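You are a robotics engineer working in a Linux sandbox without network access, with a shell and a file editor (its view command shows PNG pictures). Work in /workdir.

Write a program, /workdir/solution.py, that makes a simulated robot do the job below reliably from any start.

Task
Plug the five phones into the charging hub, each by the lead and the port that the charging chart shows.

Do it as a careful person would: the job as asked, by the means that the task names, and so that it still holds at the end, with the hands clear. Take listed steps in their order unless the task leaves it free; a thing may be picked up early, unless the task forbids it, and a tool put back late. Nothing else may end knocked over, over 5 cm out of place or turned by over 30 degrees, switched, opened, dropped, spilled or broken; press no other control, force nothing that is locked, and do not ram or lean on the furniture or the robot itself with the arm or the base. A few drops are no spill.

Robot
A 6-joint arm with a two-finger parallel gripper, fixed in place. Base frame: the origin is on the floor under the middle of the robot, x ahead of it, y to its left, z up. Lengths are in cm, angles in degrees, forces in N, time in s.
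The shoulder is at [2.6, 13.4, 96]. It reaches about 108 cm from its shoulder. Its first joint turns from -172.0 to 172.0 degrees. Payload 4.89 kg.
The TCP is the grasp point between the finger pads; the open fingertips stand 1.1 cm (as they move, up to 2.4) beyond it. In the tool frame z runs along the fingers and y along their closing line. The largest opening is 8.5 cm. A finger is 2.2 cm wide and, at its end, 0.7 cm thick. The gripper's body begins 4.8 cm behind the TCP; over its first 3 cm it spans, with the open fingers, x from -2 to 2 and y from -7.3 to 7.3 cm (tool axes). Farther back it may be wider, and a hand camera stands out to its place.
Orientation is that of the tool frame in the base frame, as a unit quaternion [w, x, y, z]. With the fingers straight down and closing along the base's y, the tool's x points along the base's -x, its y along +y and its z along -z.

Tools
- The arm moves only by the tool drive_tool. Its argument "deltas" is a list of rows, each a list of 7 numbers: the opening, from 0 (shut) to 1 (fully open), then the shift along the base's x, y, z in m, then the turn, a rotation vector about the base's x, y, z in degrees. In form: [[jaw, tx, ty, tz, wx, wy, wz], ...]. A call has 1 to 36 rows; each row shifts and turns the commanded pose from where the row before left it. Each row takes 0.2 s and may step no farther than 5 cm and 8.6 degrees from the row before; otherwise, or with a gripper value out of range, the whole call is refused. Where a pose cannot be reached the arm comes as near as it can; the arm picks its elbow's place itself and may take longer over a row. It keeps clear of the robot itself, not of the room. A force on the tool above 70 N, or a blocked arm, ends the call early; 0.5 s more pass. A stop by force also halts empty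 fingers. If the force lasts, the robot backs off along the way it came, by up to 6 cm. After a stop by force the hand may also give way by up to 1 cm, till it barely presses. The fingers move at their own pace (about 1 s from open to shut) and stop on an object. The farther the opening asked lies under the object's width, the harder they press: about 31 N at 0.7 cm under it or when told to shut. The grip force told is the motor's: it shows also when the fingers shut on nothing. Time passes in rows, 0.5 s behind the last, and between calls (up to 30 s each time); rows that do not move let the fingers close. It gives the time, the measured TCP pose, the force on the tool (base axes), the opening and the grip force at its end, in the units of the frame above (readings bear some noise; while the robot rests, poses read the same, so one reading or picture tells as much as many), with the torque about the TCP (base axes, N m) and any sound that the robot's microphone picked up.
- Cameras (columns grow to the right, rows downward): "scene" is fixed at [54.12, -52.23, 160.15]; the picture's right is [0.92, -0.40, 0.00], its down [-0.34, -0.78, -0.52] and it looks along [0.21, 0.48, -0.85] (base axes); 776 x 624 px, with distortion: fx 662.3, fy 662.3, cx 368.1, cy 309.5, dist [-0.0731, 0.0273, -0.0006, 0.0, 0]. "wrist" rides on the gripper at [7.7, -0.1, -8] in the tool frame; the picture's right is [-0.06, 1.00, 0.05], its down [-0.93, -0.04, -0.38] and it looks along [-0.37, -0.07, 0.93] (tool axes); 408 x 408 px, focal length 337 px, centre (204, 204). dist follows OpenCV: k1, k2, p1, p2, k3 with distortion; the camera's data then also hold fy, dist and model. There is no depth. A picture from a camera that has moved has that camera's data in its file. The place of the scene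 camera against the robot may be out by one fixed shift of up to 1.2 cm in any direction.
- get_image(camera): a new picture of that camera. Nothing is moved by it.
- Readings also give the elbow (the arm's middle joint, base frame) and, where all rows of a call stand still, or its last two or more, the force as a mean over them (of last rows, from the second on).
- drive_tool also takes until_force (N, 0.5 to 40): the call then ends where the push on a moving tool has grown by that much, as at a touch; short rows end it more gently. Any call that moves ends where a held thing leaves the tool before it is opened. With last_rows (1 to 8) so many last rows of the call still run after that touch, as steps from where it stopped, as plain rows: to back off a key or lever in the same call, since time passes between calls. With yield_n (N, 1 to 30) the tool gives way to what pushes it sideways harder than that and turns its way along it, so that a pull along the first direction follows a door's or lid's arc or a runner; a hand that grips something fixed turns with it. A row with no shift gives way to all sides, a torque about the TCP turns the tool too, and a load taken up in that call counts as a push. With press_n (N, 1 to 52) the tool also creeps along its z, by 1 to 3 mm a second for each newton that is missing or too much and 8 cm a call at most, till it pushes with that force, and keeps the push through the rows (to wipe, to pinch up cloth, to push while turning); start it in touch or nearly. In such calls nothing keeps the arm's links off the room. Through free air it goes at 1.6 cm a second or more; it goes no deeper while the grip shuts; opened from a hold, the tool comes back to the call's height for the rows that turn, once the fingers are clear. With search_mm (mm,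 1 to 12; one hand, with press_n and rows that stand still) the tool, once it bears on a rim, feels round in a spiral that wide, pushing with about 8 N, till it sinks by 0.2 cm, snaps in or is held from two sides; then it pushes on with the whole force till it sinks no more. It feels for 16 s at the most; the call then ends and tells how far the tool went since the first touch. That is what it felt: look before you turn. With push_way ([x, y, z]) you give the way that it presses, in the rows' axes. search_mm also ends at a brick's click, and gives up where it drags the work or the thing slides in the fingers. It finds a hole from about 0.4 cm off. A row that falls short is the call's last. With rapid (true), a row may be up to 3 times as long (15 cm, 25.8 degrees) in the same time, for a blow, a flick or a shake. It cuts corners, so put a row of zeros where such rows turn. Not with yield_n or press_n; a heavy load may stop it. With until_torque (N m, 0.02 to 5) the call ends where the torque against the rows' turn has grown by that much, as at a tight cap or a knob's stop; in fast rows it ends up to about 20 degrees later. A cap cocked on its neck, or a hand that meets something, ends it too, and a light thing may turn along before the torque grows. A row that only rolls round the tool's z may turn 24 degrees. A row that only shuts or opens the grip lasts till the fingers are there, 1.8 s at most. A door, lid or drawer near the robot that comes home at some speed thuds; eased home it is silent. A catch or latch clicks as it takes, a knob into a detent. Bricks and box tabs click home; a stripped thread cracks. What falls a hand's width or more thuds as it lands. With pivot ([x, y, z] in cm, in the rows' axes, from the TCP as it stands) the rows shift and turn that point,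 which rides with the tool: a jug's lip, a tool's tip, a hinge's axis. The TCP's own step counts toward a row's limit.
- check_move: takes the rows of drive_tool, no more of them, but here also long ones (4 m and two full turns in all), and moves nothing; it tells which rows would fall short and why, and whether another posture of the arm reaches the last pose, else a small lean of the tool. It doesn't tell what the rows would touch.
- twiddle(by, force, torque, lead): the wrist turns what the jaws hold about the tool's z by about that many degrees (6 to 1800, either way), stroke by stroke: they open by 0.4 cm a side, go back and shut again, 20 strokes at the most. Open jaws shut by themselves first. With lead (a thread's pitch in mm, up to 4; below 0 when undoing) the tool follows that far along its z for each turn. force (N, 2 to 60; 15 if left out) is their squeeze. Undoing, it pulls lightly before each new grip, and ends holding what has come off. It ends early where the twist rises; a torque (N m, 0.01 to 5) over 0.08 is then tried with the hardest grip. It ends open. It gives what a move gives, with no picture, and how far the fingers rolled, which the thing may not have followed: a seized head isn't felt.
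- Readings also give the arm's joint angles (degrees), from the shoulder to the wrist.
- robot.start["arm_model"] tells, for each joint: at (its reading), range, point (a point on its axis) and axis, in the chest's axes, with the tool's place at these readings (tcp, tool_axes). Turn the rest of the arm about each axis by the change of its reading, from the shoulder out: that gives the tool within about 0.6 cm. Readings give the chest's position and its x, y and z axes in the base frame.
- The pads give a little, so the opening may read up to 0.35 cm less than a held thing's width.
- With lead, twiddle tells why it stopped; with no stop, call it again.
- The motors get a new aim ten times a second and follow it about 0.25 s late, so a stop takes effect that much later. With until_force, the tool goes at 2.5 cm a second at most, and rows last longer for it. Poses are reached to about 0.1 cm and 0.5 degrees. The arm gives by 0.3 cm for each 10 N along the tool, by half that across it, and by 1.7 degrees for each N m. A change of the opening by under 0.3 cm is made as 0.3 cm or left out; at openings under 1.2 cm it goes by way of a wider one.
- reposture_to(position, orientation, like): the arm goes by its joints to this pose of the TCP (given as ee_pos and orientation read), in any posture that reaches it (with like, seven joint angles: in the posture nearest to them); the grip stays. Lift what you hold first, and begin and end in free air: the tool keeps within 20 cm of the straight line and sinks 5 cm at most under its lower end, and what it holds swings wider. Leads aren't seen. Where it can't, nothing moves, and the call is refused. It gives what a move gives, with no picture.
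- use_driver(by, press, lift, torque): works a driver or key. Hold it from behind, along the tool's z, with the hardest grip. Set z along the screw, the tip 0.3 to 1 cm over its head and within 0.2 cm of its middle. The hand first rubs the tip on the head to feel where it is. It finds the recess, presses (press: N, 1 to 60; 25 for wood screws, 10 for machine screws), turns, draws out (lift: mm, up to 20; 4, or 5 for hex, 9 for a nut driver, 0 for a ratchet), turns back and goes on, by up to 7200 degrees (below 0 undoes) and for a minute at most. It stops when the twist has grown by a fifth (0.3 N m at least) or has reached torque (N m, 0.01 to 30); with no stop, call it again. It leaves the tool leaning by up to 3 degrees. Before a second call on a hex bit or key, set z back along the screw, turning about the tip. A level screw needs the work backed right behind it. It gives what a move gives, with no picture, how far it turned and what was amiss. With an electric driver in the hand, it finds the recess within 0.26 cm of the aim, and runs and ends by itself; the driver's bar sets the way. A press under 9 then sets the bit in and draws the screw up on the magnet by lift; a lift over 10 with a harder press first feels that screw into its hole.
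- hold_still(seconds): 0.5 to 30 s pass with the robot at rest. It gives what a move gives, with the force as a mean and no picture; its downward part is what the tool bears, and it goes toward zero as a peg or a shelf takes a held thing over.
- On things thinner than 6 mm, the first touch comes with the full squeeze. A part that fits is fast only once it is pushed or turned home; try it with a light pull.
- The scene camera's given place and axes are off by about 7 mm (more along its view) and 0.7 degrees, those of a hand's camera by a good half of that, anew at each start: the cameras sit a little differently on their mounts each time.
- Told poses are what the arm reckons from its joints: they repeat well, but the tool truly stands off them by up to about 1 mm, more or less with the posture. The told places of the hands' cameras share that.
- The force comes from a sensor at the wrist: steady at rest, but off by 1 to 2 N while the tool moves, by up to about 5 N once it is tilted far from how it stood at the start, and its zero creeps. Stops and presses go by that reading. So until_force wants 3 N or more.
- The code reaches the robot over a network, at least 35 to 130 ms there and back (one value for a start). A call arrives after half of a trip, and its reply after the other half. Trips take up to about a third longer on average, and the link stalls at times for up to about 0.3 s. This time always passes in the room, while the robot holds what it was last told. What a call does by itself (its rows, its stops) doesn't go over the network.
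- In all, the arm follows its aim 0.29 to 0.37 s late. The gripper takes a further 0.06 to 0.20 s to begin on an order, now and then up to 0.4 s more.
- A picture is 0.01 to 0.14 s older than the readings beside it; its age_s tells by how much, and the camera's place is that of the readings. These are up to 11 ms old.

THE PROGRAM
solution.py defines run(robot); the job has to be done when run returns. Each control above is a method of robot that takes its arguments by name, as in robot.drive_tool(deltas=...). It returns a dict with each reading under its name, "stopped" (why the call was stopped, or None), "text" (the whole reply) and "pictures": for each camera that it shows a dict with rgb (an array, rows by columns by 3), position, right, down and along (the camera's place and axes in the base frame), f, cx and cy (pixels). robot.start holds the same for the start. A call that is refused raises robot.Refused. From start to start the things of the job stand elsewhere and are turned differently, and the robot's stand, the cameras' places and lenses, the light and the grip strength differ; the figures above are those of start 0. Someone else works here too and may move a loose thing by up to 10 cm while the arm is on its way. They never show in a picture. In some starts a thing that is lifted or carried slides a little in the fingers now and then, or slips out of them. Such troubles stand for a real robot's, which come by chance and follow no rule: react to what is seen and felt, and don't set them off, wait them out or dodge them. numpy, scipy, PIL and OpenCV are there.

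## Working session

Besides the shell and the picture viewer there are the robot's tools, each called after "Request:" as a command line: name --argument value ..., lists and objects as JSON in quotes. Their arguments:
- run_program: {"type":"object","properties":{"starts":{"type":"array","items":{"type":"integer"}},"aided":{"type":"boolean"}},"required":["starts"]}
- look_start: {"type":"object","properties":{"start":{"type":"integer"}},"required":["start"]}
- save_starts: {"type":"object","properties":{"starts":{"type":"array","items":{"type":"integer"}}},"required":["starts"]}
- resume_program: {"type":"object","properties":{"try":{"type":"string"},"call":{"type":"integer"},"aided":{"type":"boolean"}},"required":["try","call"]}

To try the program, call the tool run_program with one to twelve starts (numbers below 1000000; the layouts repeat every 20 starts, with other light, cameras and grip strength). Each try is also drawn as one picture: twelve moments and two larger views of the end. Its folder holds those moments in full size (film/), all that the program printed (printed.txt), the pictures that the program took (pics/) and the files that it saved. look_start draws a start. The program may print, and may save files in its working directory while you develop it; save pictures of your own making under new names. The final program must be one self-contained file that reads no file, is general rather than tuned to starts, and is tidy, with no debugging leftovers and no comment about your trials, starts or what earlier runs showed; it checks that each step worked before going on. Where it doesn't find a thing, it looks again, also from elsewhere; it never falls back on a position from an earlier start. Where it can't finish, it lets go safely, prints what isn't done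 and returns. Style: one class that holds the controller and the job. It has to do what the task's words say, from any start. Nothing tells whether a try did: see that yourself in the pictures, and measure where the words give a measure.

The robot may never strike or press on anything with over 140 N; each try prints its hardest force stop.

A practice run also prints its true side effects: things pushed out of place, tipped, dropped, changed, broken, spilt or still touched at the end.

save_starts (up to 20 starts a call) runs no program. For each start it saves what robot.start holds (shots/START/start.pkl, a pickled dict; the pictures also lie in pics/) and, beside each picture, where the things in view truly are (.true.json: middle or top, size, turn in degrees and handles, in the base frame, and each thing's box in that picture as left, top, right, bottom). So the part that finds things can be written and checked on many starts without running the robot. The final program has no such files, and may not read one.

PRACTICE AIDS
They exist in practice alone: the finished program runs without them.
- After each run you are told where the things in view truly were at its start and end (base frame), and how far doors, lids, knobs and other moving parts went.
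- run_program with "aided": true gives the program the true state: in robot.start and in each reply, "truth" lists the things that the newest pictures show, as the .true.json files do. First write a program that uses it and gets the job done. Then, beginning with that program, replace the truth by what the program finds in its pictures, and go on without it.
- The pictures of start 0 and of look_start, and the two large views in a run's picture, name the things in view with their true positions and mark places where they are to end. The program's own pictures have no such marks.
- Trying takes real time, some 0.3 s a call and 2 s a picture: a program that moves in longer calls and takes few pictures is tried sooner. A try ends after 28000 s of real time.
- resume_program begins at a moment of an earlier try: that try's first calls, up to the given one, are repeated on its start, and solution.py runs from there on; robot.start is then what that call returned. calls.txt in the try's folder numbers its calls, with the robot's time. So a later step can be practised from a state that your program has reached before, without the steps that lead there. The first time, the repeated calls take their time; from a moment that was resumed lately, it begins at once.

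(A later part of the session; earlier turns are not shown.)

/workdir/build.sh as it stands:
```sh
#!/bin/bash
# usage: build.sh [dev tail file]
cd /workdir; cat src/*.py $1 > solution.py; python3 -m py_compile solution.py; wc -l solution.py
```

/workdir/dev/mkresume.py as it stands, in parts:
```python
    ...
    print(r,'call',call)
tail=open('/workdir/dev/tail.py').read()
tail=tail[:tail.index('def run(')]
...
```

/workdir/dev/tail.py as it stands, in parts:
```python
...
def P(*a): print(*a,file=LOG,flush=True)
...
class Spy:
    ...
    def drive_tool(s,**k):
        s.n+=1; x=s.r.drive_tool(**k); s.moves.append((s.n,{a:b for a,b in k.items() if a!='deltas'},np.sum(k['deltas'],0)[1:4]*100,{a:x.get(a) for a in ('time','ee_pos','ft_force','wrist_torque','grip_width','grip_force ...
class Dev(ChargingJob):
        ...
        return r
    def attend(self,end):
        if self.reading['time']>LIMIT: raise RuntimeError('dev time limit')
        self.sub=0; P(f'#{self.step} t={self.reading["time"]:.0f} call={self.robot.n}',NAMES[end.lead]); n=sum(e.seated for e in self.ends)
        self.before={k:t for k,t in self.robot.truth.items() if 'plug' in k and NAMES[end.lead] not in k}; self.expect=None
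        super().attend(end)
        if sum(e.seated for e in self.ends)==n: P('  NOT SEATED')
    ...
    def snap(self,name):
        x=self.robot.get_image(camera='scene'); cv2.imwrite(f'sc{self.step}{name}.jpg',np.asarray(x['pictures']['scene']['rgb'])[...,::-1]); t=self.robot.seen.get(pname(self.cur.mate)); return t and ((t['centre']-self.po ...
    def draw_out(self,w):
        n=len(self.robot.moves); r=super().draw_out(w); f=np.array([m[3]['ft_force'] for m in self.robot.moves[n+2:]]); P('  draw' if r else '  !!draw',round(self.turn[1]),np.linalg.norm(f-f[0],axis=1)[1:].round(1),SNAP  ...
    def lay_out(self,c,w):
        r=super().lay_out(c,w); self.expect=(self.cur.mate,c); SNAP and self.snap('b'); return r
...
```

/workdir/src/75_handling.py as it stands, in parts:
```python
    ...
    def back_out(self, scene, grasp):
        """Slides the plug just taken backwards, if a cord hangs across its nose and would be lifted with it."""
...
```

```bash
cd /workdir && cat src/75_handling.py
```

```text
    # ------------------------------------------------------------ taking a plug

    def weigh_grasp(self, scene, grip, pitch, skew, slack, shallow):
        """A grasp worked out from a grip, with a cost for all that is in its way; None if it has no room."""
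        middle, slant = self.unwound(bearing(grip.spot) - 10, grip.spot), np.radians(abs(skew))
        yaw = np.clip(self.unwound(grip.yaw + skew, grip.spot), middle - 168, middle + 168)
        opening = max(grip.width / np.cos(slant) + 2 * FINGER_HALF_WIDTH * np.tan(slant) + slack, 1.25)
        spot = grip.spot + 0.012 * min(scene.tilt, 0) * heading(grip.yaw)
        tips = self.on_table(spot, FINGER_HALF_WIDTH * np.sin(np.radians(pitch)))
        if shallow and grip.height < 0.7 or self.room_round(hand_points(tips, (yaw, pitch, 0), opening)) < 0.15:
            return None
        others, lying, hanging = (gap_to(points, tips, yaw, opening) for points in (scene.others, scene.lying, scene.hanging))
        top = scene.raised + grip.height
        firm = (grip.firm and not skew and not (shallow and top < 0.85)
                and -6 < pitch - scene.tilt < 37 and pitch < 20 + max(scene.tilt, 0))
        cost = (max(grip.cost, 4 * (not firm)) + 0.05 * pitch + slant + 1.5 * (0.8 - slack) + 0.5 * ramp(others, 0.6, 0)
                + 12 * ramp(others, 0.12, -0.3) + (1.5 if shallow else 4 * (lying < 0.2)) + 1.5 * (hanging < 0.3))
        return Record(tips=tips, turn=np.array([yaw, pitch, 0]), opening=opening, width=grip.width, top=top, firm=firm,
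                      shallow=shallow, covered=hanging < 0.3, entry=None, cost=cost)

    def entry_for(self, scene, grasp):
        """Where the shut fingers can go down beside hanging cords to push them off the plug, and the cost."""
        yaw, ways = grasp.turn[0], []
        stiffness = 1 + 5 * ramp(self.depth_of(scene.hanging), 8, 4)
        too_low = scene.hanging[scene.hanging[:, 2] < self.table + scene.skim - 0.2]
        for reach, angle in itertools.product((0, 0.7, 1.4, 2.1, 2.8, 3.5), range(-180, 180, 30)):
            way = heading(yaw + angle)
            if gap_to(scene.hanging, grasp.tips + reach * way, yaw, 0) > 0.45:
                offsets = (scene.hanging - grasp.tips - np.arange(0, reach, 0.35)[:, None, None] * way) @ axes_of((yaw, 0, 0))
                pushed = 0.35 * (np.abs(offsets[..., :2]) < [FINGER_HALF_WIDTH, FINGER_THICKNESS]).all(-1).sum(0)
                ways.append(((0.15 + 0.3 * (abs(angle) > 100)) * reach + 0.3 * (pushed * stiffness).max(initial=0), reach, angle))
        for cost, reach, angle in sorted(ways)[:12]:
            entry = grasp.tips + reach * heading(yaw + angle)
            if all(self.room_round(hand_points(tips + scene.skim * UP, grasp.turn, 0)) > 0.15
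                   for tips in (entry, (entry + grasp.tips) / 2)):
                return entry, cost + 1.5 * (gap_to(too_low, grasp.tips, yaw, grasp.opening) < 0)
        return None, 7.0

    def choose_grasp(self, scene):
        """The cheapest grasp within reach; those like one that has failed on this plug cost more."""
        end = scene.end
        options = itertools.product(grips_on(scene.plug), (0, 5, 10, 15, 25), (0, -20, 20, -40, 40), (0.8, 0.45), (False, True))
        grasps, best = list(filter(None, (self.weigh_grasp(scene, *option) for option in options))), None
        for grasp, failed in itertools.product(grasps, end.failed_grasps):
            if np.linalg.norm(grasp.tips - failed.tips) < 1.2:
                grasp.cost += 1 + 2 * (grasp.shallow == failed.shallow)
        reaches_port = functools.lru_cache(None)(lambda pitch: self.reaches(end.home.centre + 2 * UP, (self.yaw, pitch, 0)))
        for grasp in sorted(grasps, key=lambda grasp: grasp.cost)[:150]:
            if best and best.cost <= grasp.cost:
                break
            if grasp.covered:
                grasp.entry, extra = self.entry_for(scene, grasp)
                grasp.cost += extra
            if ((not best or grasp.cost < best.cost) and (not grasp.firm or reaches_port(grasp.turn[1] - scene.tilt))
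                    and self.reaches(grasp.tips + FINGER_REACH * UP, grasp.turn)):
                best = grasp
        return best

    def take(self, grasp, skim):
        """Brings the fingers down round a grip and shuts them; tells whether they got there."""
        to_tcp = FINGER_REACH * axes_of(grasp.turn)[:, 2]
        place, sweeping = grasp.tips + to_tcp, grasp.entry is not None
        entry = grasp.entry + to_tcp if sweeping else place
        self.travel(entry + 6 * UP, grasp.turn, 0 if sweeping else grasp.opening)
        if not (self.move(entry + (skim + 0.6) * UP, until_force=8) and self.move_exactly(self.aim)):
            return False
        if sweeping:
            if not (self.move(entry + skim * UP, stride=0.3, until_force=6)
                    and self.move(place + skim * UP, stride=0.4, until_force=5)):
                return False
            self.move(opening=grasp.opening)
        self.move(place + (CORD_WIDTH + 0.06) * UP, stride=0.25, until_force=5)
        if self.position[2] > place[2] + max(grasp.top - 0.26, 0.5):
            return False
        if not grasp.shallow:
            self.move(place - 0.4 * UP, stride=0.07, until_force=3.5)
            if abs(self.position[2] - place[2]) < 0.22 and grasp.opening < 2.6:
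                self.table += self.position[2] - place[2]
            self.move([*place[:2], self.position[2] + 0.09 * (self.position[2] < place[2] + 0.25)], grasp.turn)
        self.move(opening=0)
        self.move(rest=1)
        return True

    def holds(self, width):
        return max(width - 0.25, 0.1) < self.reading["grip_width"] < width + 0.16

    def roll_in_hand(self, scene):
        """How far the plug just taken is rolled about its axis, by the slant of its front edge in a picture."""
        view, (_, width, height) = self.look(), BODIES[scene.end.kind]
        between = self.position + self.hand @ ((scene.plug.centre - self.position) @ self.hand * [1, 0, 1])
        top, axes = self.on_table(between, scene.raised + height + 0.1), axes_of((self.turn[0], scene.tilt, 0))

        def sharpness(roll):
            across = axes @ axes_of((0, 0, roll))[:, 1]
            stripe = sample(view, lattice(top, axes[:, 0], np.arange(0.2, 2.4, 0.04), across, steps(width / 3, 0.03)))
            return (np.diff(stripe.mean(0), axis=0) ** 2).sum()

        return max(range(-50, 51, 2), key=sharpness)

    def let_go(self):
        """Opens the fingers a little and draws them clear."""
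        self.move(opening=max(self.reading["grip_width"] + 0.6, 1.25))
        self.move(self.aim + 2 * axes_of(self.turn * [1, 0, 1])[:, 2], stride=1)
        self.move(self.on_table(self.aim, max(self.aim[2] - self.table, FINGER_REACH + 9)), self.turn * [1, 1, 0], stride=2.5)

    # ------------------------------------------------------------ laying a lead out

    def resting_course(self, end, parking=False):
        """The curve along which a lead can lie with its other plug on the clearest table.

        It starts at the end's port; for `parking`, beside the row and clear of where cords are laid.
        Gives points a centimetre apart, the yaws that lead along them to the start, and a cost.
        """
        plan, sides = self.plan, self.side_of(np.array([other.port for other in self.ends]))
        own = cv2.dilate(plan.shares[end.lead], disc(0.6 / plan.step)) > 0.35
        taken = (cv2.blur(np.delete(plan.shares, end.lead, 0).max(0), (3, 3)) > 0.3) & ~own
        room, courses = ndimage.distance_transform_edt(~taken) * plan.step, []
        starts, way, least_depth = [end.port], np.sign(self.side_of(end.port) - self.side_of(end.mate.port)), 13
        if parking:
            starts = [self.origin + (sides.max() + side) * self.left - depth * self.ahead for side in (6, 9) for depth in (1, 5, 9)]
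            way, least_depth = 1, STRIP_DEPTH - 2
        for start, straight, radius, bend in itertools.product(starts, range(3, 20, 2), range(8, 24, 2), range(60, 121, 10)):
            yaws = self.yaw + way * np.clip(np.degrees((np.arange(DESCENT[0][0] + 1) - straight) / radius), 0, bend)
            points = self.on_table(start) - np.cumsum(heading(yaws), axis=0)
            gaps = ndimage.map_coordinates(room, (points - plan.points[0, 0]).T[1::-1] / plan.step, order=0, mode="nearest")
            beyond = max(0, self.depth_of(points).max() - STRIP_DEPTH, least_depth - self.depth_of(points[-1]),
                         self.side_of(points[-1]) - sides.max() - 8, sides.min() - 6 - self.side_of(points[-1]))
            crowding = 3 * ramp(gaps[-9:], 5, 0).mean() + 2 * ramp(gaps[-22:], 2.5, 0).mean()
            crowding += 3 * parking * ramp(gaps[4:10], 4, 0).mean()
            courses.append(Record(points=points, yaws=yaws, cost=crowding + 2 * beyond + 3 / radius))
        return min(courses, key=lambda course: course.cost)

    def back_out(self, scene, grasp):
        """Slides the plug just taken backwards, if a cord hangs across its nose and would be lifted with it."""
        (length, width, _), axes = BODIES[scene.end.kind], axes_of((scene.plug.turn[0], 0, 0))
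        along, aside, _ = ((scene.hanging - grasp.tips) @ axes).T
        nose = (scene.plug.centre - grasp.tips) @ axes[:, 0] + length / 2 + TIPS[scene.end.kind][0]
        near = (along > -0.5) & (along < nose + 0.5) & (np.abs(aside) < width / 2 + 1)
        swept_back = grasp.entry is not None and (grasp.entry - grasp.tips) @ axes[:, 0] > 0.5
        if near.any() and aside[near].min() < width / 2 and aside[near].max() > -width / 2 and not swept_back:
            self.move(self.aim - min(nose + 1 - along[near].min(), 3.5) * axes[:, 0], stride=0.4, until_force=5)

    def draw_out(self, width, most_pull):
        """Lifts the held lead till it hangs free of all others; brings it down again if it snags.

        The plug is tipped nose up early, so that cords lying across its own slide off.
        """
        start, turn, forces = self.aim, self.turn, []
        over = self.on_table(start + np.clip(self.depth_of(start) - 6, 0, 5) * self.ahead)
        self.move(self.on_table(start, CARRY_HEIGHT), stride=1.5)
        steep = self.yaw, next((pitch for pitch in (68, 55, 40) if self.reaches(over + 15 * UP, (self.yaw, pitch, 0))), 25), 0
        self.glide([(over + 15 * UP, steep)])
        for height in (15, 16.5, 18, 20, 22, 24, 26, 28, 31, 35, 41, 49, DESCENT[0][1] + FINGER_REACH):
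            self.move(over + height * UP, steep, stride=1.5, rest=3)
            forces.append(self.force)
            if not self.holds(width) or np.linalg.norm(self.force - np.median(forces, axis=0)) > most_pull:
                self.move(over + 15 * UP, steep, stride=1.5)
                self.move(self.on_table(start, 15), turn)
                return False
        return True

    def lay_out(self, course, width):
        """Lowers the hanging lead along a course, so that its free plug comes to lie flat at the far end."""
        stops = []
        for at in range(DESCENT[0][0], 3, -3):
            place = course.points[at] + (np.interp(at, *np.transpose(DESCENT[::-1])) + 2) * UP
            upright = stops and not any(stops[-1][1][1:])
            stops.append((place, [course.yaws[at], 0, 0] if upright else self.leaning(place, course.yaws[at])))
        self.glide(stops[:1])
        self.glide(stops[1:])
        return self.holds(width)

    # ------------------------------------------------------------ plugging in

    def seat_for(self, scene, roll):
        """The hand's pose that sets the plug just taken in its port; None if there is no room for it."""
        size, lying = BODIES[scene.end.kind], axes_of((turn_of(self.hand)[0], scene.tilt, 0)) @ axes_of((0, 0, roll))
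        height = max(size[2] / 2 + scene.raised, np.abs(lying[2]) @ size / 2)
        held = (self.on_table(scene.plug.centre, height) - self.position) @ self.hand * [1, 0, 1]
        hand = axes_of(scene.end.home.turn) @ lying.T @ self.hand
        place, turn = scene.end.home.centre - hand @ held, turn_of(hand)
        fingers = hand_points(place - FINGER_REACH * hand[:, 2] - 0.35 * self.ahead, turn, self.reading["grip_width"] + 0.3)
        return (place, turn) if self.room_round(fingers) > 0 else None

    def press(self, place, turn, force):
        """Pushes towards a place with up to a force, and eases off again."""
        if self.move(place, turn, stride=0.2, until_force=force):
            self.move(self.position)

    def push_home(self, end, seat, turn):
        """Feels for the port with the held plug's tip and pushes it in; tells whether it snapped home."""
        width, mouth = self.reading["grip_width"], seat - TIPS[end.kind][0] * self.ahead
        self.snapped = False
        for aside, rise in PROBES:
            shift = aside * self.left + rise * UP
            self.move_exactly(mouth + shift - (0.4 + end.slid) * self.ahead, turn)
            self.move(seat + shift + 0.3 * self.ahead, stride=0.1, until_force=7)
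            end.slid = 0
            for push, entered in ((PUSHES[end.kind], 0.05), (40, 0.3)):
                if not self.snapped and (self.position - mouth) @ self.ahead > entered:
                    self.press(seat + shift + (0.5 + push / 30) * self.ahead, turn, push)
            if self.snapped:
                return True
            gripped_short = (self.position - seat) @ self.ahead > 0.15
            self.move(mouth + shift - 0.5 * self.ahead, turn, stride=0.5)
            if gripped_short or not self.holds(width):
                break
        return False

    def plug_in(self, end, seat, turn):
        """Takes the plug in the fingers to its port and seats it."""
        width = self.reading["grip_width"]
        above = self.on_table(seat - (TIPS[end.kind][0] + 0.7 + end.slid) * self.ahead, CARRY_HEIGHT)
        if end.mate.seated:
            self.move(self.on_table(self.aim, CARRY_HEIGHT), stride=1.5)
        self.glide([(above - 7 * self.ahead, turn)] * end.mate.seated + [(above, turn)])
        if not self.holds(width):
            return False
        self.move([*above[:2], seat[2]], turn, until_force=8)
        return self.position[2] < seat[2] + 0.3 and self.push_home(end, seat, turn)

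    def carry_off(self, end):
        """Takes the held plug well out in front of the row, to another spot at each try."""
        if self.aim[2] > self.table + 5:
            self.move(self.aim - max(0, 5 - self.depth_of(self.aim)) * self.ahead, stride=1.5)
        self.move(self.on_table(self.aim, CARRY_HEIGHT), stride=1.5)
        spot, yaw = self.aim + (self.depth_of(self.aim) - 14) * self.ahead, self.turn[0]
        if end.mate.seated:
            course, (short, veer) = self.resting_course(end.mate), ((6, 0), (4, 40), (10, -40))[(end.tries - 1) % 3]
            spot, yaw = course.points[-short], course.yaws[-short] + 180 + veer
        self.glide([(self.on_table(spot, CARRY_HEIGHT), (self.unwound(yaw, spot), 0, 0))])

    def put_down(self):
        """Lowers what the fingers hold to the table and lets go."""
        if self.reading["grip_width"] > 0.1:
            self.move(self.on_table(self.aim, FINGER_REACH + 2.5), until_force=8)
            self.move(self.on_table(self.aim, FINGER_REACH + 0.2), stride=0.25, until_force=4)
        self.let_go()

    def topple(self, roll):
        """Tips over the plug just put down, with the side of the shut fingers, so that it loses its roll."""
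        way, over = np.sign(roll) * heading(self.turn[0] + 90), self.on_table(self.aim, FINGER_REACH + 1.0)
        self.travel(over - 2.7 * way + 3 * UP, self.turn, 0)
        if self.move(over - 2.7 * way, stride=0.3, until_force=4):
            self.move(over + 0.8 * way, stride=0.2, until_force=4)
        self.let_go()

    # ------------------------------------------------------------ checking

    def find_port_again(self, end):
        """Measures a port anew, in case its phone has slid forward or it has been shifted."""
        views = [self.look_at(end.port + side * self.left, 21, 52, lean=20) for side in (-5, 0, 5)]
        for forward in (0, 2, 4):
            for port in find_ports(views, end.kind, end.port - forward * self.ahead, self.left, 1.5, 1.0):
                end.slid = max(0, (end.port - port) @ self.ahead)
                shift = port + end.slid * self.ahead - end.port
                if np.linalg.norm(shift) > 0.25:
                    end.home.centre, end.port = end.home.centre + shift, end.port + shift
                return

    def standing_out(self, end, views):
        """How far a plug stands before its home, or None if it isn't seen there."""
        def astray(plug):
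            return np.linalg.norm(np.cross(end.home.centre - plug.centre, self.ahead)) > 1 or abs(wrap(plug.turn[0] - self.yaw)) > 25

        views = [view for view in views if abs(self.side_of(view.position) - self.side_of(end.port)) < 9]
        guesses = spot_plugs(plan_of(views, end.home.centre - 2 * self.ahead, 7, 4), end.lead, end.kind)
        plug = max((fit_plug(views, guess, tone_of(self.leads[end.lead]) == "pale")
                    for guess in [end.home] + guesses if not astray(guess)), key=lambda plug: plug.support)
        return None if plug.support < 0.35 or astray(plug) else (end.home.centre - plug.centre) @ self.ahead

    def press_in(self, end, out):
        """Takes hold of a plug that sits in its port and pushes it fully home."""
        width, height = BODIES[end.kind][1:]
        tips = end.home.centre - (out + 0.3) * self.ahead - height / 2 * UP
        turn = next(((self.yaw, pitch, 0) for pitch in (0, 7) if self.reaches(tips + FINGER_REACH * UP, (self.yaw, pitch, 0))),
                    (self.yaw, 15, 0))
        place = tips + FINGER_REACH * axes_of(turn)[:, 2]
        self.travel(place + 3 * UP, turn, width + 0.7)
        if self.move(place, stride=0.3, until_force=4):
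            self.move(opening=0)
            self.press(place + (out + 1.3) * self.ahead, turn, PUSHES[end.kind] + 4)
        self.let_go()

    def check_ports(self):
        """Looks at each plug that was seated and mends what it can; tells whether nothing was amiss."""
        seated = [end for end in self.ends if end.seated]
        sides = self.side_of(np.array([end.port for end in self.ends]))
        stops = [side for side in np.linspace(sides.min() - 3.5, sides.max() + 3.5, 10)
                 if any(abs(side - self.side_of(end.port)) < 7.5 for end in seated)]
        views = [self.look_for_leads(self.on_table(self.origin - 3 * self.ahead + side * self.left), 25) for side in stops]
        outs = [self.standing_out(end, views) for end in seated]
        popped, self.popped = self.popped, False
        allowed = min(0.25, max(outs, default=0)) if popped and None not in outs else 0.25
        for end, out in zip(seated, outs):
            if out is None and popped:
                end.seated = False
                self.find_port_again(end)
            elif out is not None and out >= allowed:
                self.press_in(end, out)
        return not popped and all(out is None or out < allowed for out in outs)

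    # ------------------------------------------------------------ the job

    def handicap(self, end):
        """What speaks against drawing a lead out by this end: failed tries, little room, laid cords across its neck."""
        neck = ((end.plug.cord - self.plan.points[0, 0]) / self.plan.step).T[1::-1]
        crossed = any(ndimage.map_coordinates(self.plan.shares[other.lead], neck, order=1).max() > 0.5
                      for other in self.ends if other.seated)
        return 1.2 * end.tries + self.resting_course(end).cost + 2.5 * crossed + 0.5 * (end.kind == "phone")

    def choose_end(self, first):
        """The scene and grasp for the better one of a lead's loose plugs."""
        best, least = (None, None), np.inf
        for end in sorted((end for end in (first, first.mate) if end.plug and not end.seated), key=self.handicap):
            if least < self.handicap(end) + 0.5:
                break
            scene = self.inspect(end)
            grasp = scene and self.choose_grasp(scene)
            if not grasp:
                end.tries += 1
            elif grasp.cost + self.handicap(end) < least:
                best, least = (scene, grasp), grasp.cost + self.handicap(end)
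        return best

    def attend(self, end, in_the_way):
        """One attempt at a lead: a plug ends in its port, or the lead lies where it is easier to take."""
        scene, grasp = self.choose_end(end)
        if not grasp:
            return
        end = scene.end
        end.tries += 1
        taken, width, roll = self.take(grasp, scene.skim), self.reading["grip_width"], 0
        if not (taken and (self.holds(grasp.width) or 0.5 < width < 2.1)):
            end.failed_grasps.append(grasp)
            self.let_go()
            return
        if grasp.width == BODIES[end.kind][1] and width < grasp.width - 0.2:
            roll = 90 * (-1) ** end.tries
        elif grasp.width == BODIES[end.kind][1] and width > grasp.width + 0.04:
            roll = self.roll_in_hand(scene)
        seat = grasp.firm and not in_the_way and abs(roll) < 42 and self.seat_for(scene, roll * (abs(roll) > 4))
        self.back_out(scene, grasp)
        if end.mate.seated or (self.draw_out(width, most_pull=0.9 + 0.3 * end.tries)
                               and self.lay_out(self.resting_course(end, in_the_way), width)):
            if seat and self.plug_in(end, *seat):
                end.seated = True
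                self.let_go()
                return
            if not in_the_way:
                self.carry_off(end)
        self.put_down()
        if end.mate.seated and abs(roll) > 12:
            self.topple(roll)
        if seat:
            self.find_port_again(end)

    def work(self):
        self.learn_job()
        misses = checks = 0
        while misses < 4 and checks < 4:
            if all(end.seated for end in self.ends):
                checks += 1
                if self.check_ports():
                    return
            elif self.popped:
                self.check_ports()
            else:
                self.survey(shift=(0, 6, -6, 12)[misses])
                end, in_the_way = first_to_plug(self.ends, self.depth_of)
                misses = 0 if end else misses + 1
                if end:
                    self.attend(end, in_the_way)

    def withdraw(self):
        """Lets go of what the fingers still hold and takes the hand well clear of the leads."""
        if self.ends:
            if self.opening == 0:
                self.put_down()
            self.travel(self.on_table(self.origin - 22 * self.ahead, 28), (self.yaw, 0, 0), FULL_OPENING)

    def report(self):
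        if not self.ends:
            print("Not done: no phone is plugged in.")
        for end in self.ends:
            if not end.seated:
                print(f"Not done: the lead for port {end.lead + 1} is not plugged into the {end.kind}.")
```

```bash
cd /workdir && cat src/00_head.py src/40_clutter.py src/70_job.py src/90_run.py
```

```text
"""Plugs five phones into a charging hub, by the leads and ports that the chart shows.

Lengths are in cm, angles in degrees, forces in N, all in the robot's base frame.
A pose of the tool is a position and a turn (yaw, pitch, roll); with no turn the
fingers point down and the hand camera looks ahead from behind them.
"""
import functools
import itertools
from types import SimpleNamespace as Record

import cv2
import numpy as np
from scipy import ndimage
from scipy.optimize import least_squares, linear_sum_assignment
from scipy.spatial.transform import Rotation

COUNT = 5
MOST_TRIES = 7              # at any one plug
UP = np.array([0.0, 0.0, 1.0])
FINGERS_DOWN = np.diag([-1.0, 1.0, -1.0])

FULL_OPENING = 8.5
FINGER_REACH = 2.4          # from the TCP to the fingertips, at small openings
CARRY_HEIGHT = 9.9          # of the TCP over the table
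FINGER_HALF_WIDTH = 1.1
FINGER_THICKNESS = 0.7
# Two edges of a finger and its links: half width, distance from the pad, height over the tip.
FINGER_EDGES = ([(1.1, 0.7, 0), (1.1, 1.4, 1), (1.35, 1.5, 3.3), (1.35, 3.2, 4.7), (1.35, 4.1, 7), (1.35, 5.3, 8.8)],
                [(1.1, 0, 0), (1.1, 0, 3.8), (1.95, 1.9, 4.1), (2, 1.5, 9)])

HOLES = {"hub": (1.3, 0.54), "phone": (0.94, 0.36)}
RIM = 0.09                  # the bright edging of a port
PORT_HEIGHT = 4.2           # of the hub's ports over its foot
SURROUNDS = {"hub": (2.6, 2.9), "phone": (4.3, 0.6)}      # casing beside and over a port

# Length, width and height of a plug's parts, by the kind of port that it fits.
BODIES = {"hub": np.array([2.55, 1.7, 0.9]), "phone": np.array([2.45, 1.25, 0.76])}
TIPS = {"hub": np.array([0.95, 1.25, 0.48]), "phone": np.array([0.7, 0.85, 0.3])}
SLEEVE = np.array([0.9, 0.6, 0.6])
CORD_WIDTH, CORD_LENGTH = 0.37, 45.0
PUSHES = {"hub": 22, "phone": 13}           # the first force tried to seat a plug
# Offsets (left, up) at which a plug's tip feels for its port.
PROBES = ((0, 0), (0, 0.12), (0, -0.12), (0, 0.24), (0.1, 0.05), (-0.1, 0.05), (0, -0.24), (0, 0.38))
# How a hanging lead is laid down: the way still to go along its course, and the held plug's height there.
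DESCENT = ((51, 57), (48, 48), (36, 40), (24, 30), (12, 19), (4, 11), (0, 8))
STRIP_DEPTH = 27            # leads are laid no farther than this in front of the row


# ---------------------------------------------------------------- cords and room for the fingers

def cord_points(views, leads, plugs, middle):
    """Points on the middle lines of the cords that lie or hang round a spot of the table."""
    heights, step = np.arange(CORD_WIDTH / 2, 5.5, 0.15), 0.125
    grid = lattice(middle, heading(0), steps(7.5, step), heading(90), steps(7.5, step))
    points = grid + heights[:, None, None, None] * UP
    pixels = [project(view, points).astype(np.float32).reshape(-1, len(grid), 2) for view in views]
    low, found = (heights < 0.9)[:, None, None], []

    def lift(image, where):
        return cv2.remap(image.astype(np.float32), where, None, cv2.INTER_LINEAR).reshape(points.shape[:3])

    covered = [lift(plug_mask(view, plugs, 0.05), where) > 0.5 for view, where in zip(views, pixels)]
    for lead, colour in enumerate(leads):
        own = [plug for plug in plugs if plug.lead == lead]
        least, total, count = 1.0, 0.0, 0
        for view, where, behind_plug in zip(views, pixels, covered):
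            free = view.open & ~plug_mask(view, own, 0.1)
            share = ramp(view.shares[lead], 0.5, 0.9) if tone_of(colour) == "dark" else view.shares[lead]
            blur = 0.13 * view.focal[0] / np.linalg.norm(view.position - middle)
            seen = lift(cv2.GaussianBlur(share * free, (0, 0), blur), where)
            known = (lift(free, where) > 0.5) & ~(behind_plug & low)
            least, total, count = np.minimum(least, np.where(known, seen, 1)), total + seen * known, count + known
        strength = np.where((least > 0.25) & (count >= 2), total / (count + 0.3), 0)
        ridge = strength > np.maximum(0.3, 0.95 * ndimage.maximum_filter(strength, (13, 5, 5)))
        labels, _ = ndimage.label(ndimage.maximum_filter(ridge, 5))
        long = [label for label, (_, rows, columns) in enumerate(ndimage.find_objects(labels), 1)
                if np.hypot(rows.stop - rows.start - 4, columns.stop - columns.start - 4) * step > 1.6]
        found += [points[ridge & (labels == label)] for label in long]
    return np.vstack([np.zeros((0, 3))] + [cord for cord in found
                                           if all(outside_plug(plug, cord).max() > 0.6 for plug in plugs)])


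def hand_points(tips, turn, opening):
    """Points on the outer edges of the fingers and their links, for a place of the fingertips' middle."""
    edges = np.concatenate([np.linspace(low, high, 6) for edge in FINGER_EDGES for low, high in zip(edge, edge[1:])])
    edges = edges + [0, opening / 2, 0]
    return tips + np.concatenate([edges * [x, y, 1] for x in (-1, 1) for y in (-1, 1)]) @ axes_of(turn).T


def gap_to(points, tips, yaw, opening):
    """How far, seen from above, the nearest point keeps off the fingertips and the space between them."""
    offsets = points - tips
    return np.maximum(np.abs(offsets @ heading(yaw)) - FINGER_HALF_WIDTH,
                      np.abs(offsets @ heading(yaw + 90)) - opening / 2 - FINGER_THICKNESS).min(initial=9.0)


def grips_on(plug):
    """Where the fingers can take a plug; only a `firm` grip lets them push it home."""
    body = BODIES[plug.kind]
    past_body = body[0] / 2 + FINGER_HALF_WIDTH + 0.15
    places = [(shift, body, cost) for shift, cost in ((-0.2, 0), (-0.55, 0.3), (0, 0.4), (-0.9, 0.8), (-1.25, 1.6),
                                                      (-1.7, 4), (0.6, 4), (1.1, 4), (1.6, 4.1))]
    places += [(-past_body, SLEEVE, 4.3), (past_body, TIPS[plug.kind], 4.6)]
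    grips = [Record(spot=plug.centre + shift * heading(plug.turn[0]), yaw=plug.turn[0], width=size[1], height=size[2],
                    cost=cost, firm=cost < 4) for shift, size, cost in places]
    return grips + [Record(spot=plug.cord[at], yaw=bearing(plug.cord[at - 2] - plug.cord[at + 2]), width=CORD_WIDTH,
                           height=CORD_WIDTH, cost=4.2 + 0.01 * at ** 2, firm=False) for at in (3, 6, 9, 12, 15)]


def likely_course(one, other):
    """Roughly where a cord will run between its two plugs."""
    ends = [plug.centre - 2 * heading(plug.turn[0]) for plug in (one, other)]
    along = np.linspace(0, 1, 40)[:, None]
    for bulge in np.arange(3, 34, 1.5):
        pulls = [end - bulge * heading(plug.turn[0]) for end, plug in zip(ends, (one, other))]
        course = ((1 - along) ** 3 * ends[0] + 3 * along * (1 - along) ** 2 * pulls[0]
                  + 3 * along ** 2 * (1 - along) * pulls[1] + along ** 3 * ends[1])
        if np.linalg.norm(np.diff(course, axis=0), axis=1).sum() > CORD_LENGTH:
            break
    return course


def first_to_plug(ends, depth_of):
    """An end of the lead to attend to next, and whether that lead is only to be moved out of the way.

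    The leads are plugged in the order in which cords once laid cover the loose plugs least.
    """
    loose = [end for end in ends if end.plug and not end.seated and end.tries < MOST_TRIES]
    begun = [end for end in loose if end.mate.seated]
    if begun or not loose:
        return min(begun, key=lambda end: end.tries, default=None), False
    centres = np.array([end.plug.centre for end in loose])
    necks = centres - 3.5 * heading([end.plug.turn[0] for end in loose])
    leads, laid = np.array([end.lead for end in loose]), sorted({end.lead for end in ends if end.seated})
    courses = np.array([likely_course(end.home, end.mate.home) for end in ends if end.kind == "hub"])
    gaps = np.linalg.norm((courses[:, :, None, None] - [centres, necks])[..., :2], axis=4).min((1, 2))
    covers = ramp(gaps, 7, 2) * (1 + 3 * ramp(depth_of(centres), 9, 3))

    def buried(lead, cords):
        return (gaps[cords][:, leads == lead] < 3.5).any(0).all()

    def trouble(order):
        total = 0.0
        for place, lead in enumerate(order):
            cords = laid + list(order[:place])
            cover = covers[cords][:, leads == lead].sum(0)
            total += min(cover.min() + 0.4 * cover.mean(), 2) + (3 + 0.3 * place) * buried(lead, cords)
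            total -= 0.2 * place * max(0, sum(end.tries for end in loose if end.lead == lead) - 3)
        return total

    first, *later = min(itertools.permutations(set(leads)), key=trouble)
    for end in loose:
        if (end.lead in later and end.tries + end.mate.tries < 3 and buried(end.lead, laid + [first])
                and gaps[first, leads == end.lead].min() < 3.5):
            return end, True
    return next(end for end in loose if end.lead == first), False

    # ------------------------------------------------------------ finding the plugs

    def learn_job(self):
        """Lists the ten ends of the leads, each with the port that it belongs in."""
        hub, ports, colours = self.find_station()
        self.leads, phones = self.read_chart(colours)
        for lead, phone in enumerate(phones):
            for kind, port in (("hub", hub[lead]), ("phone", ports[phone])):
                home = Record(lead=lead, kind=kind, centre=port - BODIES[kind][0] / 2 * self.ahead,
                              turn=np.array([self.yaw, 0, 0]))
                self.ends.append(Record(lead=lead, kind=kind, port=port, home=home, plug=None, seated=False,
                                        tries=0, slid=0, failed_grasps=[]))
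            self.ends[-1].mate, self.ends[-2].mate = self.ends[-2:]

    def side_of(self, points):
        return (points - self.origin) @ self.left

    def depth_of(self, points):
        """How far points lie in front of the faces of the hub and the phones."""
        ports = np.array(sorted((end.port for end in self.ends), key=self.side_of))
        return np.interp(self.side_of(points), self.side_of(ports), ports @ self.ahead) - points @ self.ahead

    def on_table(self, point, height=0.0):
        return np.array([point[0], point[1], self.table + height])

    def room_round(self, points):
        """The least distance of some points from the hub, the phones and the plugs in them."""
        offsets = (points[:, None] - [end.port for end in self.ends]) @ axes_of((self.yaw, 0, 0))
        beyond = np.stack([-offsets[..., 0], np.abs(offsets[..., 1]), offsets[..., 2]], -1)
        casings = [(0, *SURROUNDS[end.kind]) for end in self.ends]
        plugs = [BODIES[end.kind] * [1, 0.5, 0.5] + [SLEEVE[0] + 0.6, 0, 0] if end.seated else (0, 0, 0) for end in self.ends]
        return min((beyond - casings).max(-1).min(), (beyond - plugs).max(-1).min())

    def look_for_leads(self, spot, distance, tilt=0):
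        """A picture of the table, with each lead's share in its pixels."""
        view = self.look_at(spot, distance, tilt, lean=18)
        pixels = np.dstack(np.indices(view.clear.shape)[::-1])
        depth, depth_above = (self.depth_of(on_level(view, pixels, self.table + height)) for height in (0, 7))
        view.open = view.clear & (depth > -0.5) & (depth_above > 0.1) & (depth < 45)
        view.shares = lead_shares(view, self.leads, view.focal[0] / distance)
        return view

    def without_seated(self, views):
        """The views with the plugs that are in their ports masked out."""
        for view in views:
            view.open = view.open & ~plug_mask(view, [end.home for end in self.ends if end.seated], 0.25)
            view.shares = view.shares * view.open
        return views

    def survey(self, shift=0.0):
        """Looks over the table in front of the row and notes where each loose plug lies."""
        sides = self.side_of(np.array([end.port for end in self.ends]))
        stops = np.linspace(sides.min() - 2 - shift, sides.max() + 5, 5)
        middle = self.on_table(self.origin - (15 + shift) * self.ahead)
        if self.side_of(self.aim) > stops.mean():
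            stops = stops[::-1]
        views = self.without_seated([self.look_for_leads(middle + side * self.left, 38) for side in stops])
        self.plan = plan_of(views, middle + stops.mean() * self.left + 0.55 * UP, 24, np.ptp(stops) / 2 + 18)
        for lead in range(COUNT):
            ends = [end for end in self.ends if end.lead == lead and not end.seated]
            choices = [spot_plugs(self.plan, lead, end.kind) for end in ends]
            for plug in sum(choices, []):
                astray = max(abs(self.side_of(plug.centre) - stops.mean()) - np.ptp(stops) / 2 - 6,
                             self.depth_of(plug.centre) - 27)
                plug.score -= 0.25 * ramp(astray, 0, 5)
            for end, plug in zip(ends, best_pairing(choices)):
                end.plug = plug

    def plugs_near(self, views, spot):
        """The loose plugs round a spot, fitted to close views where these show them well."""
        plan, plugs = plan_of(views, spot + 0.55 * UP, 12, 12), []
        for lead, colour in enumerate(self.leads):
            known = [end.plug for end in self.ends if end.lead == lead and end.plug and not end.seated
                     and np.linalg.norm(end.plug.centre - spot) < 9]
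            choices = [[plug for plug in spot_plugs(plan, lead, old.kind) if np.linalg.norm(plug.centre - old.centre) < 4]
                       for old in known]
            for old, plug in zip(known, best_pairing(choices)):
                plug = plug and fit_plug(views, plug, tone_of(colour) == "pale")
                plugs.append(plug if plug and plug.support > 0.4 else old)
        return plugs

    def inspect(self, end):
        """Looks closely at a loose plug; gives it with what lies and hangs round it, or None."""
        spot = self.on_table(end.plug.centre)
        inward = -np.sign(self.side_of(spot))
        inner = any(inward * (self.side_of(spot) - self.side_of(other.port)) > -2 for other in self.ends)
        views = self.without_seated([self.look_for_leads(spot + inward * side * self.left, 22.5, tilt)
                                     for tilt, side in ((0, 0), (6, 7.5), (30, 3.5), (12, -6 if inner else -2))])
        plugs = self.plugs_near(views, spot)
        plug = next(plug for plug in plugs if (plug.lead, plug.kind) == (end.lead, end.kind))
        if plug is end.plug:
            return None
        others = np.reshape([plug_points(other) for other in plugs if other is not plug], (-1, 3))
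        if not end.mate.seated:
            twin = fit_plug(views, Record(**{**vars(plug), "kind": end.mate.kind}), tone_of(self.leads[end.lead]) == "pale")
            if twin.support > plug.support and abs(twin.swell) < abs(plug.swell):
                end, plug = end.mate, twin
        cords = cord_points(views, self.leads, plugs, spot - 1.5 * heading(plug.turn[0]))
        from_own = np.linalg.norm((cords[:, None] - plug.cord) * [1, 1, 0.3], axis=2).min(1)
        cords = cords[from_own > 0.33]
        lying = cords[:, 2] < self.table + 0.55
        raised = plug.centre[2] - self.table - BODIES[plug.kind][2] / 2
        return Record(end=end, plug=plug, others=others, lying=cords[lying], hanging=cords[~lying],
                      tilt=plug.turn[1] * ramp(abs(plug.turn[1]), 5, 10), raised=raised * ramp(raised, 0.12, 0.25),
                      skim=max(1.0, raised + BODIES[plug.kind][2]) + 0.02)


def run(robot):
    job = ChargingJob(robot)
    for stage in (job.work, job.withdraw):
        try:
            stage()
        except (RuntimeError, ValueError, robot.Refused) as trouble:
            print(f"Stopped: {trouble}")
    job.report()
```

```bash
cd /workdir && cat src/50_motion.py && cat dev/brief.py
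```

```text
# ---------------------------------------------------------------- the controller and the job

class ChargingJob:
    def __init__(self, robot):
        self.robot = robot
        self.reading = robot.start
        self.aim, self.turn = self.position, turn_of(self.hand)
        self.opening = FULL_OPENING
        self.snapped = self.popped = False
        self.mount_error = np.zeros(6)
        self.eye = self.as_seen_from_hand(self.make_view(robot.start["pictures"]["wrist"]))
        self.origin = self.ahead = self.left = self.yaw = self.table = self.plan = None
        self.leads, self.ends = [], []

    # ------------------------------------------------------------ moving

    @property
    def position(self):
        return np.array(self.reading["ee_pos"], float)

    @property
    def hand(self):
        """The measured axes of the hand: ahead, left and up."""
        w, x, y, z = self.reading["orientation"]
        return Rotation.from_quat([x, y, z, w]).as_matrix() @ FINGERS_DOWN

    @property
    def force(self):
        return np.array(self.reading.get("mean force", self.reading["ft_force"]), float)

    def poses_to(self, place, turn, stride, swing=8.0):
        """Poses in even steps from the commanded one to another, with turns that never wrap round."""
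        count = np.ceil(max(1, np.linalg.norm(place - self.aim) / stride, np.abs(turn - self.turn).sum() / swing))
        return np.linspace([*self.aim, *self.turn], [*place, *turn], int(count) + 1)

    def rows_through(self, poses):
        return [[self.opening / FULL_OPENING, *((after[:3] - before[:3]) / 100).tolist(),
                 *Rotation.from_matrix(axes_of(after[3:]) @ axes_of(before[3:]).T).as_rotvec(degrees=True).tolist()]
                for before, after in zip(poses, poses[1:])]

    def drive(self, poses, **limits):
        """Drives through poses, one a row; tells whether nothing stopped or hindered the arm."""
        rows, place, turn = self.rows_through(poses), poses[-1][:3], poses[-1][3:]
        for first in range(0, len(rows), 36):
            self.reading = self.robot.drive_tool(deltas=rows[first:first + 36], **limits)
            self.snapped |= "snap" in str(self.reading.get("heard"))
            self.popped |= "pop" in str(self.reading.get("heard"))
            if self.reading["stopped"]:
                break
        give = 0.04 * np.linalg.norm(self.force)
        twist = wrap(turn_of(self.hand) - turn)
        arrived = (not self.reading["stopped"] and np.linalg.norm(self.position - place) < 0.4 + give
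                   and np.abs(twist).max() < 1.5 + 2 * give)
        self.aim, self.turn = (place, turn) if arrived else (self.position, self.measured_turn())
        return arrived

    def move(self, place=None, turn=None, opening=None, stride=4.5, rest=0, **limits):
        """Drives straight to a pose, and rests there for some rows."""
        place = self.aim if place is None else np.array(place, float)
        turn = self.turn if turn is None else np.array(turn, float)
        if opening is not None:
            self.opening = float(np.clip(opening, 0, FULL_OPENING))
        poses = self.poses_to(place, turn, stride)
        return self.drive([*poses] + [poses[-1]] * rest, **limits)

    def glide(self, stops):
        """Drives through (place, turn) pairs in one sweep, so smoothly that a hanging lead doesn't swing."""
        poses = np.array([[*self.aim, *self.turn]] + [[*place, *turn] for place, turn in stops])
        legs = np.diff(poses, axis=0)
        way = np.cumsum([0, *np.maximum(np.linalg.norm(legs[:, :3], axis=1), np.abs(legs[:, 3:]).sum(1) / 1.8) + 1e-6])
        count = int(np.ceil(max(min(way[-1] / 2.2, 29), way[-1] / 4.6)))
        pace = np.convolve(np.ones(count), np.ones(7))
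        marks = np.cumsum([0, *pace, 0]) / pace.sum() * way[-1]
        return self.drive(np.stack([np.interp(marks, way, column) for column in poses.T], 1))

    def measured_turn(self):
        turn = turn_of(self.hand)
        turn[0] = self.unwound(turn[0], self.position)
        return turn

    @staticmethod
    def unwound(yaw, place):
        """The same yaw, counted from the middle of the last joint's range at that place."""
        middle = bearing(place) - 10
        return middle + wrap(yaw - middle)

    def move_exactly(self, place, turn=None, stride=2.0):
        """Moves through free air and takes out what the arm misses its aim by."""
        if not self.move(place, turn, stride=stride, rest=1):
            return False
        place, turn = self.aim, self.turn
        for _ in range(3):
            miss, twist = place - self.position, wrap(turn - turn_of(self.hand))
            if np.abs(miss).max() < 0.035 and np.abs(twist).max() < 0.5:
                break
            if not self.move(place + 0.8 * miss, turn + 0.8 * twist, rest=1):
                return False
            self.aim, self.turn = place, turn
        return True

    def reaches(self, place, turn):
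        """Whether the arm gets to a pose with a little to spare."""
        farther = place + 1.5 * heading(bearing(place))
        rows = self.rows_through(self.poses_to(farther, np.array(turn, float), 100.0, 45.0))
        try:
            return "would fall short" not in self.robot.check_move(deltas=rows)
        except self.robot.Refused:
            return False

    def leaning(self, place, yaw):
        """The hand's turn at a high place: upright, or leaning back as far as the arm's reach calls for."""
        outward = heading(bearing(place) - yaw)[:2]
        return [yaw, *next((lean for lean in (0, 15, 30) if self.reaches(place, [yaw, *lean * outward])), 45) * outward]

    def travel(self, place, turn, opening=None):
        """Goes to a pose by way of a height that clears the hub and the leads."""
        safe = self.table + FINGER_REACH + 9
        if self.aim[2] < safe - 0.5:
            self.move([*self.aim[:2], safe])
        if place[2] < safe - 0.5:
            self.move([*place[:2], safe], turn, opening)
        return self.move(place, turn, opening, rest=2)

    # ------------------------------------------------------------ looking

    def make_view(self, picture):
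        rgb = np.asarray(picture["rgb"], np.float32)
        focal = np.array([picture["f"], picture.get("fy", picture["f"])], float)
        centre = np.array([picture["cx"], picture["cy"]], float)
        if picture.get("dist") is not None:
            lens = np.array([[focal[0], 0, centre[0]], [0, focal[1], centre[1]], [0, 0, 1]])
            rgb = cv2.undistort(rgb, lens, np.array(picture["dist"], float))
        axes = np.array([picture["right"], picture["down"], picture["along"]], float)
        return remounted(Record(rgb=rgb, focal=focal, centre=centre, axes=axes, clear=None,
                                position=np.array(picture["position"], float)), self.mount_error)

    def as_seen_from_hand(self, view):
        """The view with its camera's place and axes told in the hand's frame."""
        return Record(**{**vars(view), "position": (view.position - self.position) @ self.hand,
                         "axes": view.axes @ self.hand})

    def look(self):
        """A picture from the hand camera, with a mask of where the fingers leave it clear."""
        view = self.make_view(self.robot.get_image(camera="wrist")["pictures"]["wrist"])
        clear = np.zeros(view.rgb.shape[:2], np.uint8)
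        clear[2:-2, 2:-2] = 1
        half = self.reading["grip_width"] / 2
        tip = FINGER_REACH - 1.25 * (2 * half / FULL_OPENING) ** 3
        for side in (-1, 1):
            for box in ([(-1.2, 1.2), (half - 0.1, half + 0.9), (-tip - 0.1, 3)],
                        [(-1.2, 1.2), (half, half + 1.7), (0.7 - tip, 3)],
                        [(-2, 2), (half, 7.5), (3.2 - tip, 5)]):
                corners = project(self.eye, np.array(list(itertools.product(*box))) * [1, side, 1])
                cv2.fillConvexPoly(clear, cv2.convexHull(corners.astype(np.int32)), 0)
        view.clear = clear > 0
        return view

    def look_at(self, target, distance, tilt, yaw=0.0, roll=0.0, lean=None):
        """Looks at a point along a line `tilt` from the vertical, or flatter if out of reach.

        The point shows `lean` from the fingers' direction, by default in the picture's middle.
        """
        if lean is None:
            lean = np.degrees(np.arctan2(self.eye.axes[2, 0], -self.eye.axes[2, 2]))
        sight = np.array([np.sin(np.radians(lean)), self.eye.axes[2, 1], -np.cos(np.radians(lean))])
        for flatter in range(0, 42, 6):
            turn = (self.yaw + yaw, tilt + flatter - lean, roll)
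            place = target - axes_of(turn) @ (self.eye.position + distance * sight)
            if self.reaches(place, turn):
                break
        self.travel(place, turn, FULL_OPENING)
        return self.look()
import sys,re,glob
for pat in sys.argv[1:]:
  for d in sorted(glob.glob(f'/workdir/runs/{pat}')):
    s=re.sub(r' +',' ',open(d+'/log.txt').read()).replace('array','').replace('np.float32','').replace('np.float64','').replace(' port moved [0. 0. 0.]\n','')
    s=re.sub(r'the force on the tool changed.*','UF',s); s=re.sub(r'(?s)Traceback.*dev time limit','TIME LIMIT',s); s=re.sub(r'(?m)^ SURVEY.*\n',lambda m:m[0][:110].rstrip()+'\n',s)
    s=re.sub(r'!! (held|after) (.*\] (8[4-9]|9[0-6]) to)',r'\1 \2',s); s=re.sub(r'(?m)^ 8 \[.*\n','',s); s=re.sub(r' None w [0-9.]+\n',' |',s)
    blocks=re.split(r'(?m)^(?=#)',s); print('=====',d.split('/')[-1],blocks[0].strip()[:60],'steps',len(blocks)-1)
    for b in blocks[1:]:
        if re.search(r'NOT SEATED|MOVE|Trace|!!|\| 7 ',b): print(b.rstrip())
```

```bash
cd /workdir && python3 - <<'E'
s=open('dev/tail.py').read()
s=s.replace("def attend(self,end):","def attend(self,end,park):").replace("NAMES[end.lead]); n=sum","NAMES[end.lead],'PARK' if park else ''); n=sum").replace("super().attend(end)","super().attend(end,park)")
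s=s.replace("""    def draw_out(self,w):
        n=len(self.robot.moves); r=super().draw_out(w); f=np.array([m[3]['ft_force'] for m in self.robot.moves[n+2:]]); P('  draw' if r else '  !!draw',round(self.turn[1]),np.linalg.norm(f-f[0],axis=1)[1:].round(1),SNAP and self.snap('a')); return r
""","""    def back_out(self,*a):
        p=self.aim; super().back_out(*a); d=np.linalg.norm(self.aim-p)
        if d>0.01: P('  !!BACK %.1f'%d)
    def draw_out(self,w,**k):
        n=len(self.robot.moves); r=super().draw_out(w,**k); f=np.array([m[3]['mean force'] for m in self.robot.moves[n+2:] if m[3]['mean force'] is not None]); P('  draw' if r else '  !!draw',round(self.turn[1]),np.array([np.linalg.norm(f[i]-np.median(f[:i+1],axis=0)) for i in range(1,len(f))]).round(1),SNAP and self.snap('a')); return r
""").replace("'ft_force','wrist_torque'","'ft_force','mean force','wrist_torque'")
open('dev/tail.py','w').write(s)
E
./build.sh dev/tail.py; grep -n "PARK\|BACK" solution.py
```

```text
1517 solution.py
1453:        self.sub=0; P(f'#{self.step} t={self.reading["time"]:.0f} call={self.robot.n}',NAMES[end.lead],'PARK' if park else ''); n=sum(e.seated for e in self.ends)
1481:        if d>0.01: P('  !!BACK %.1f'%d)
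```

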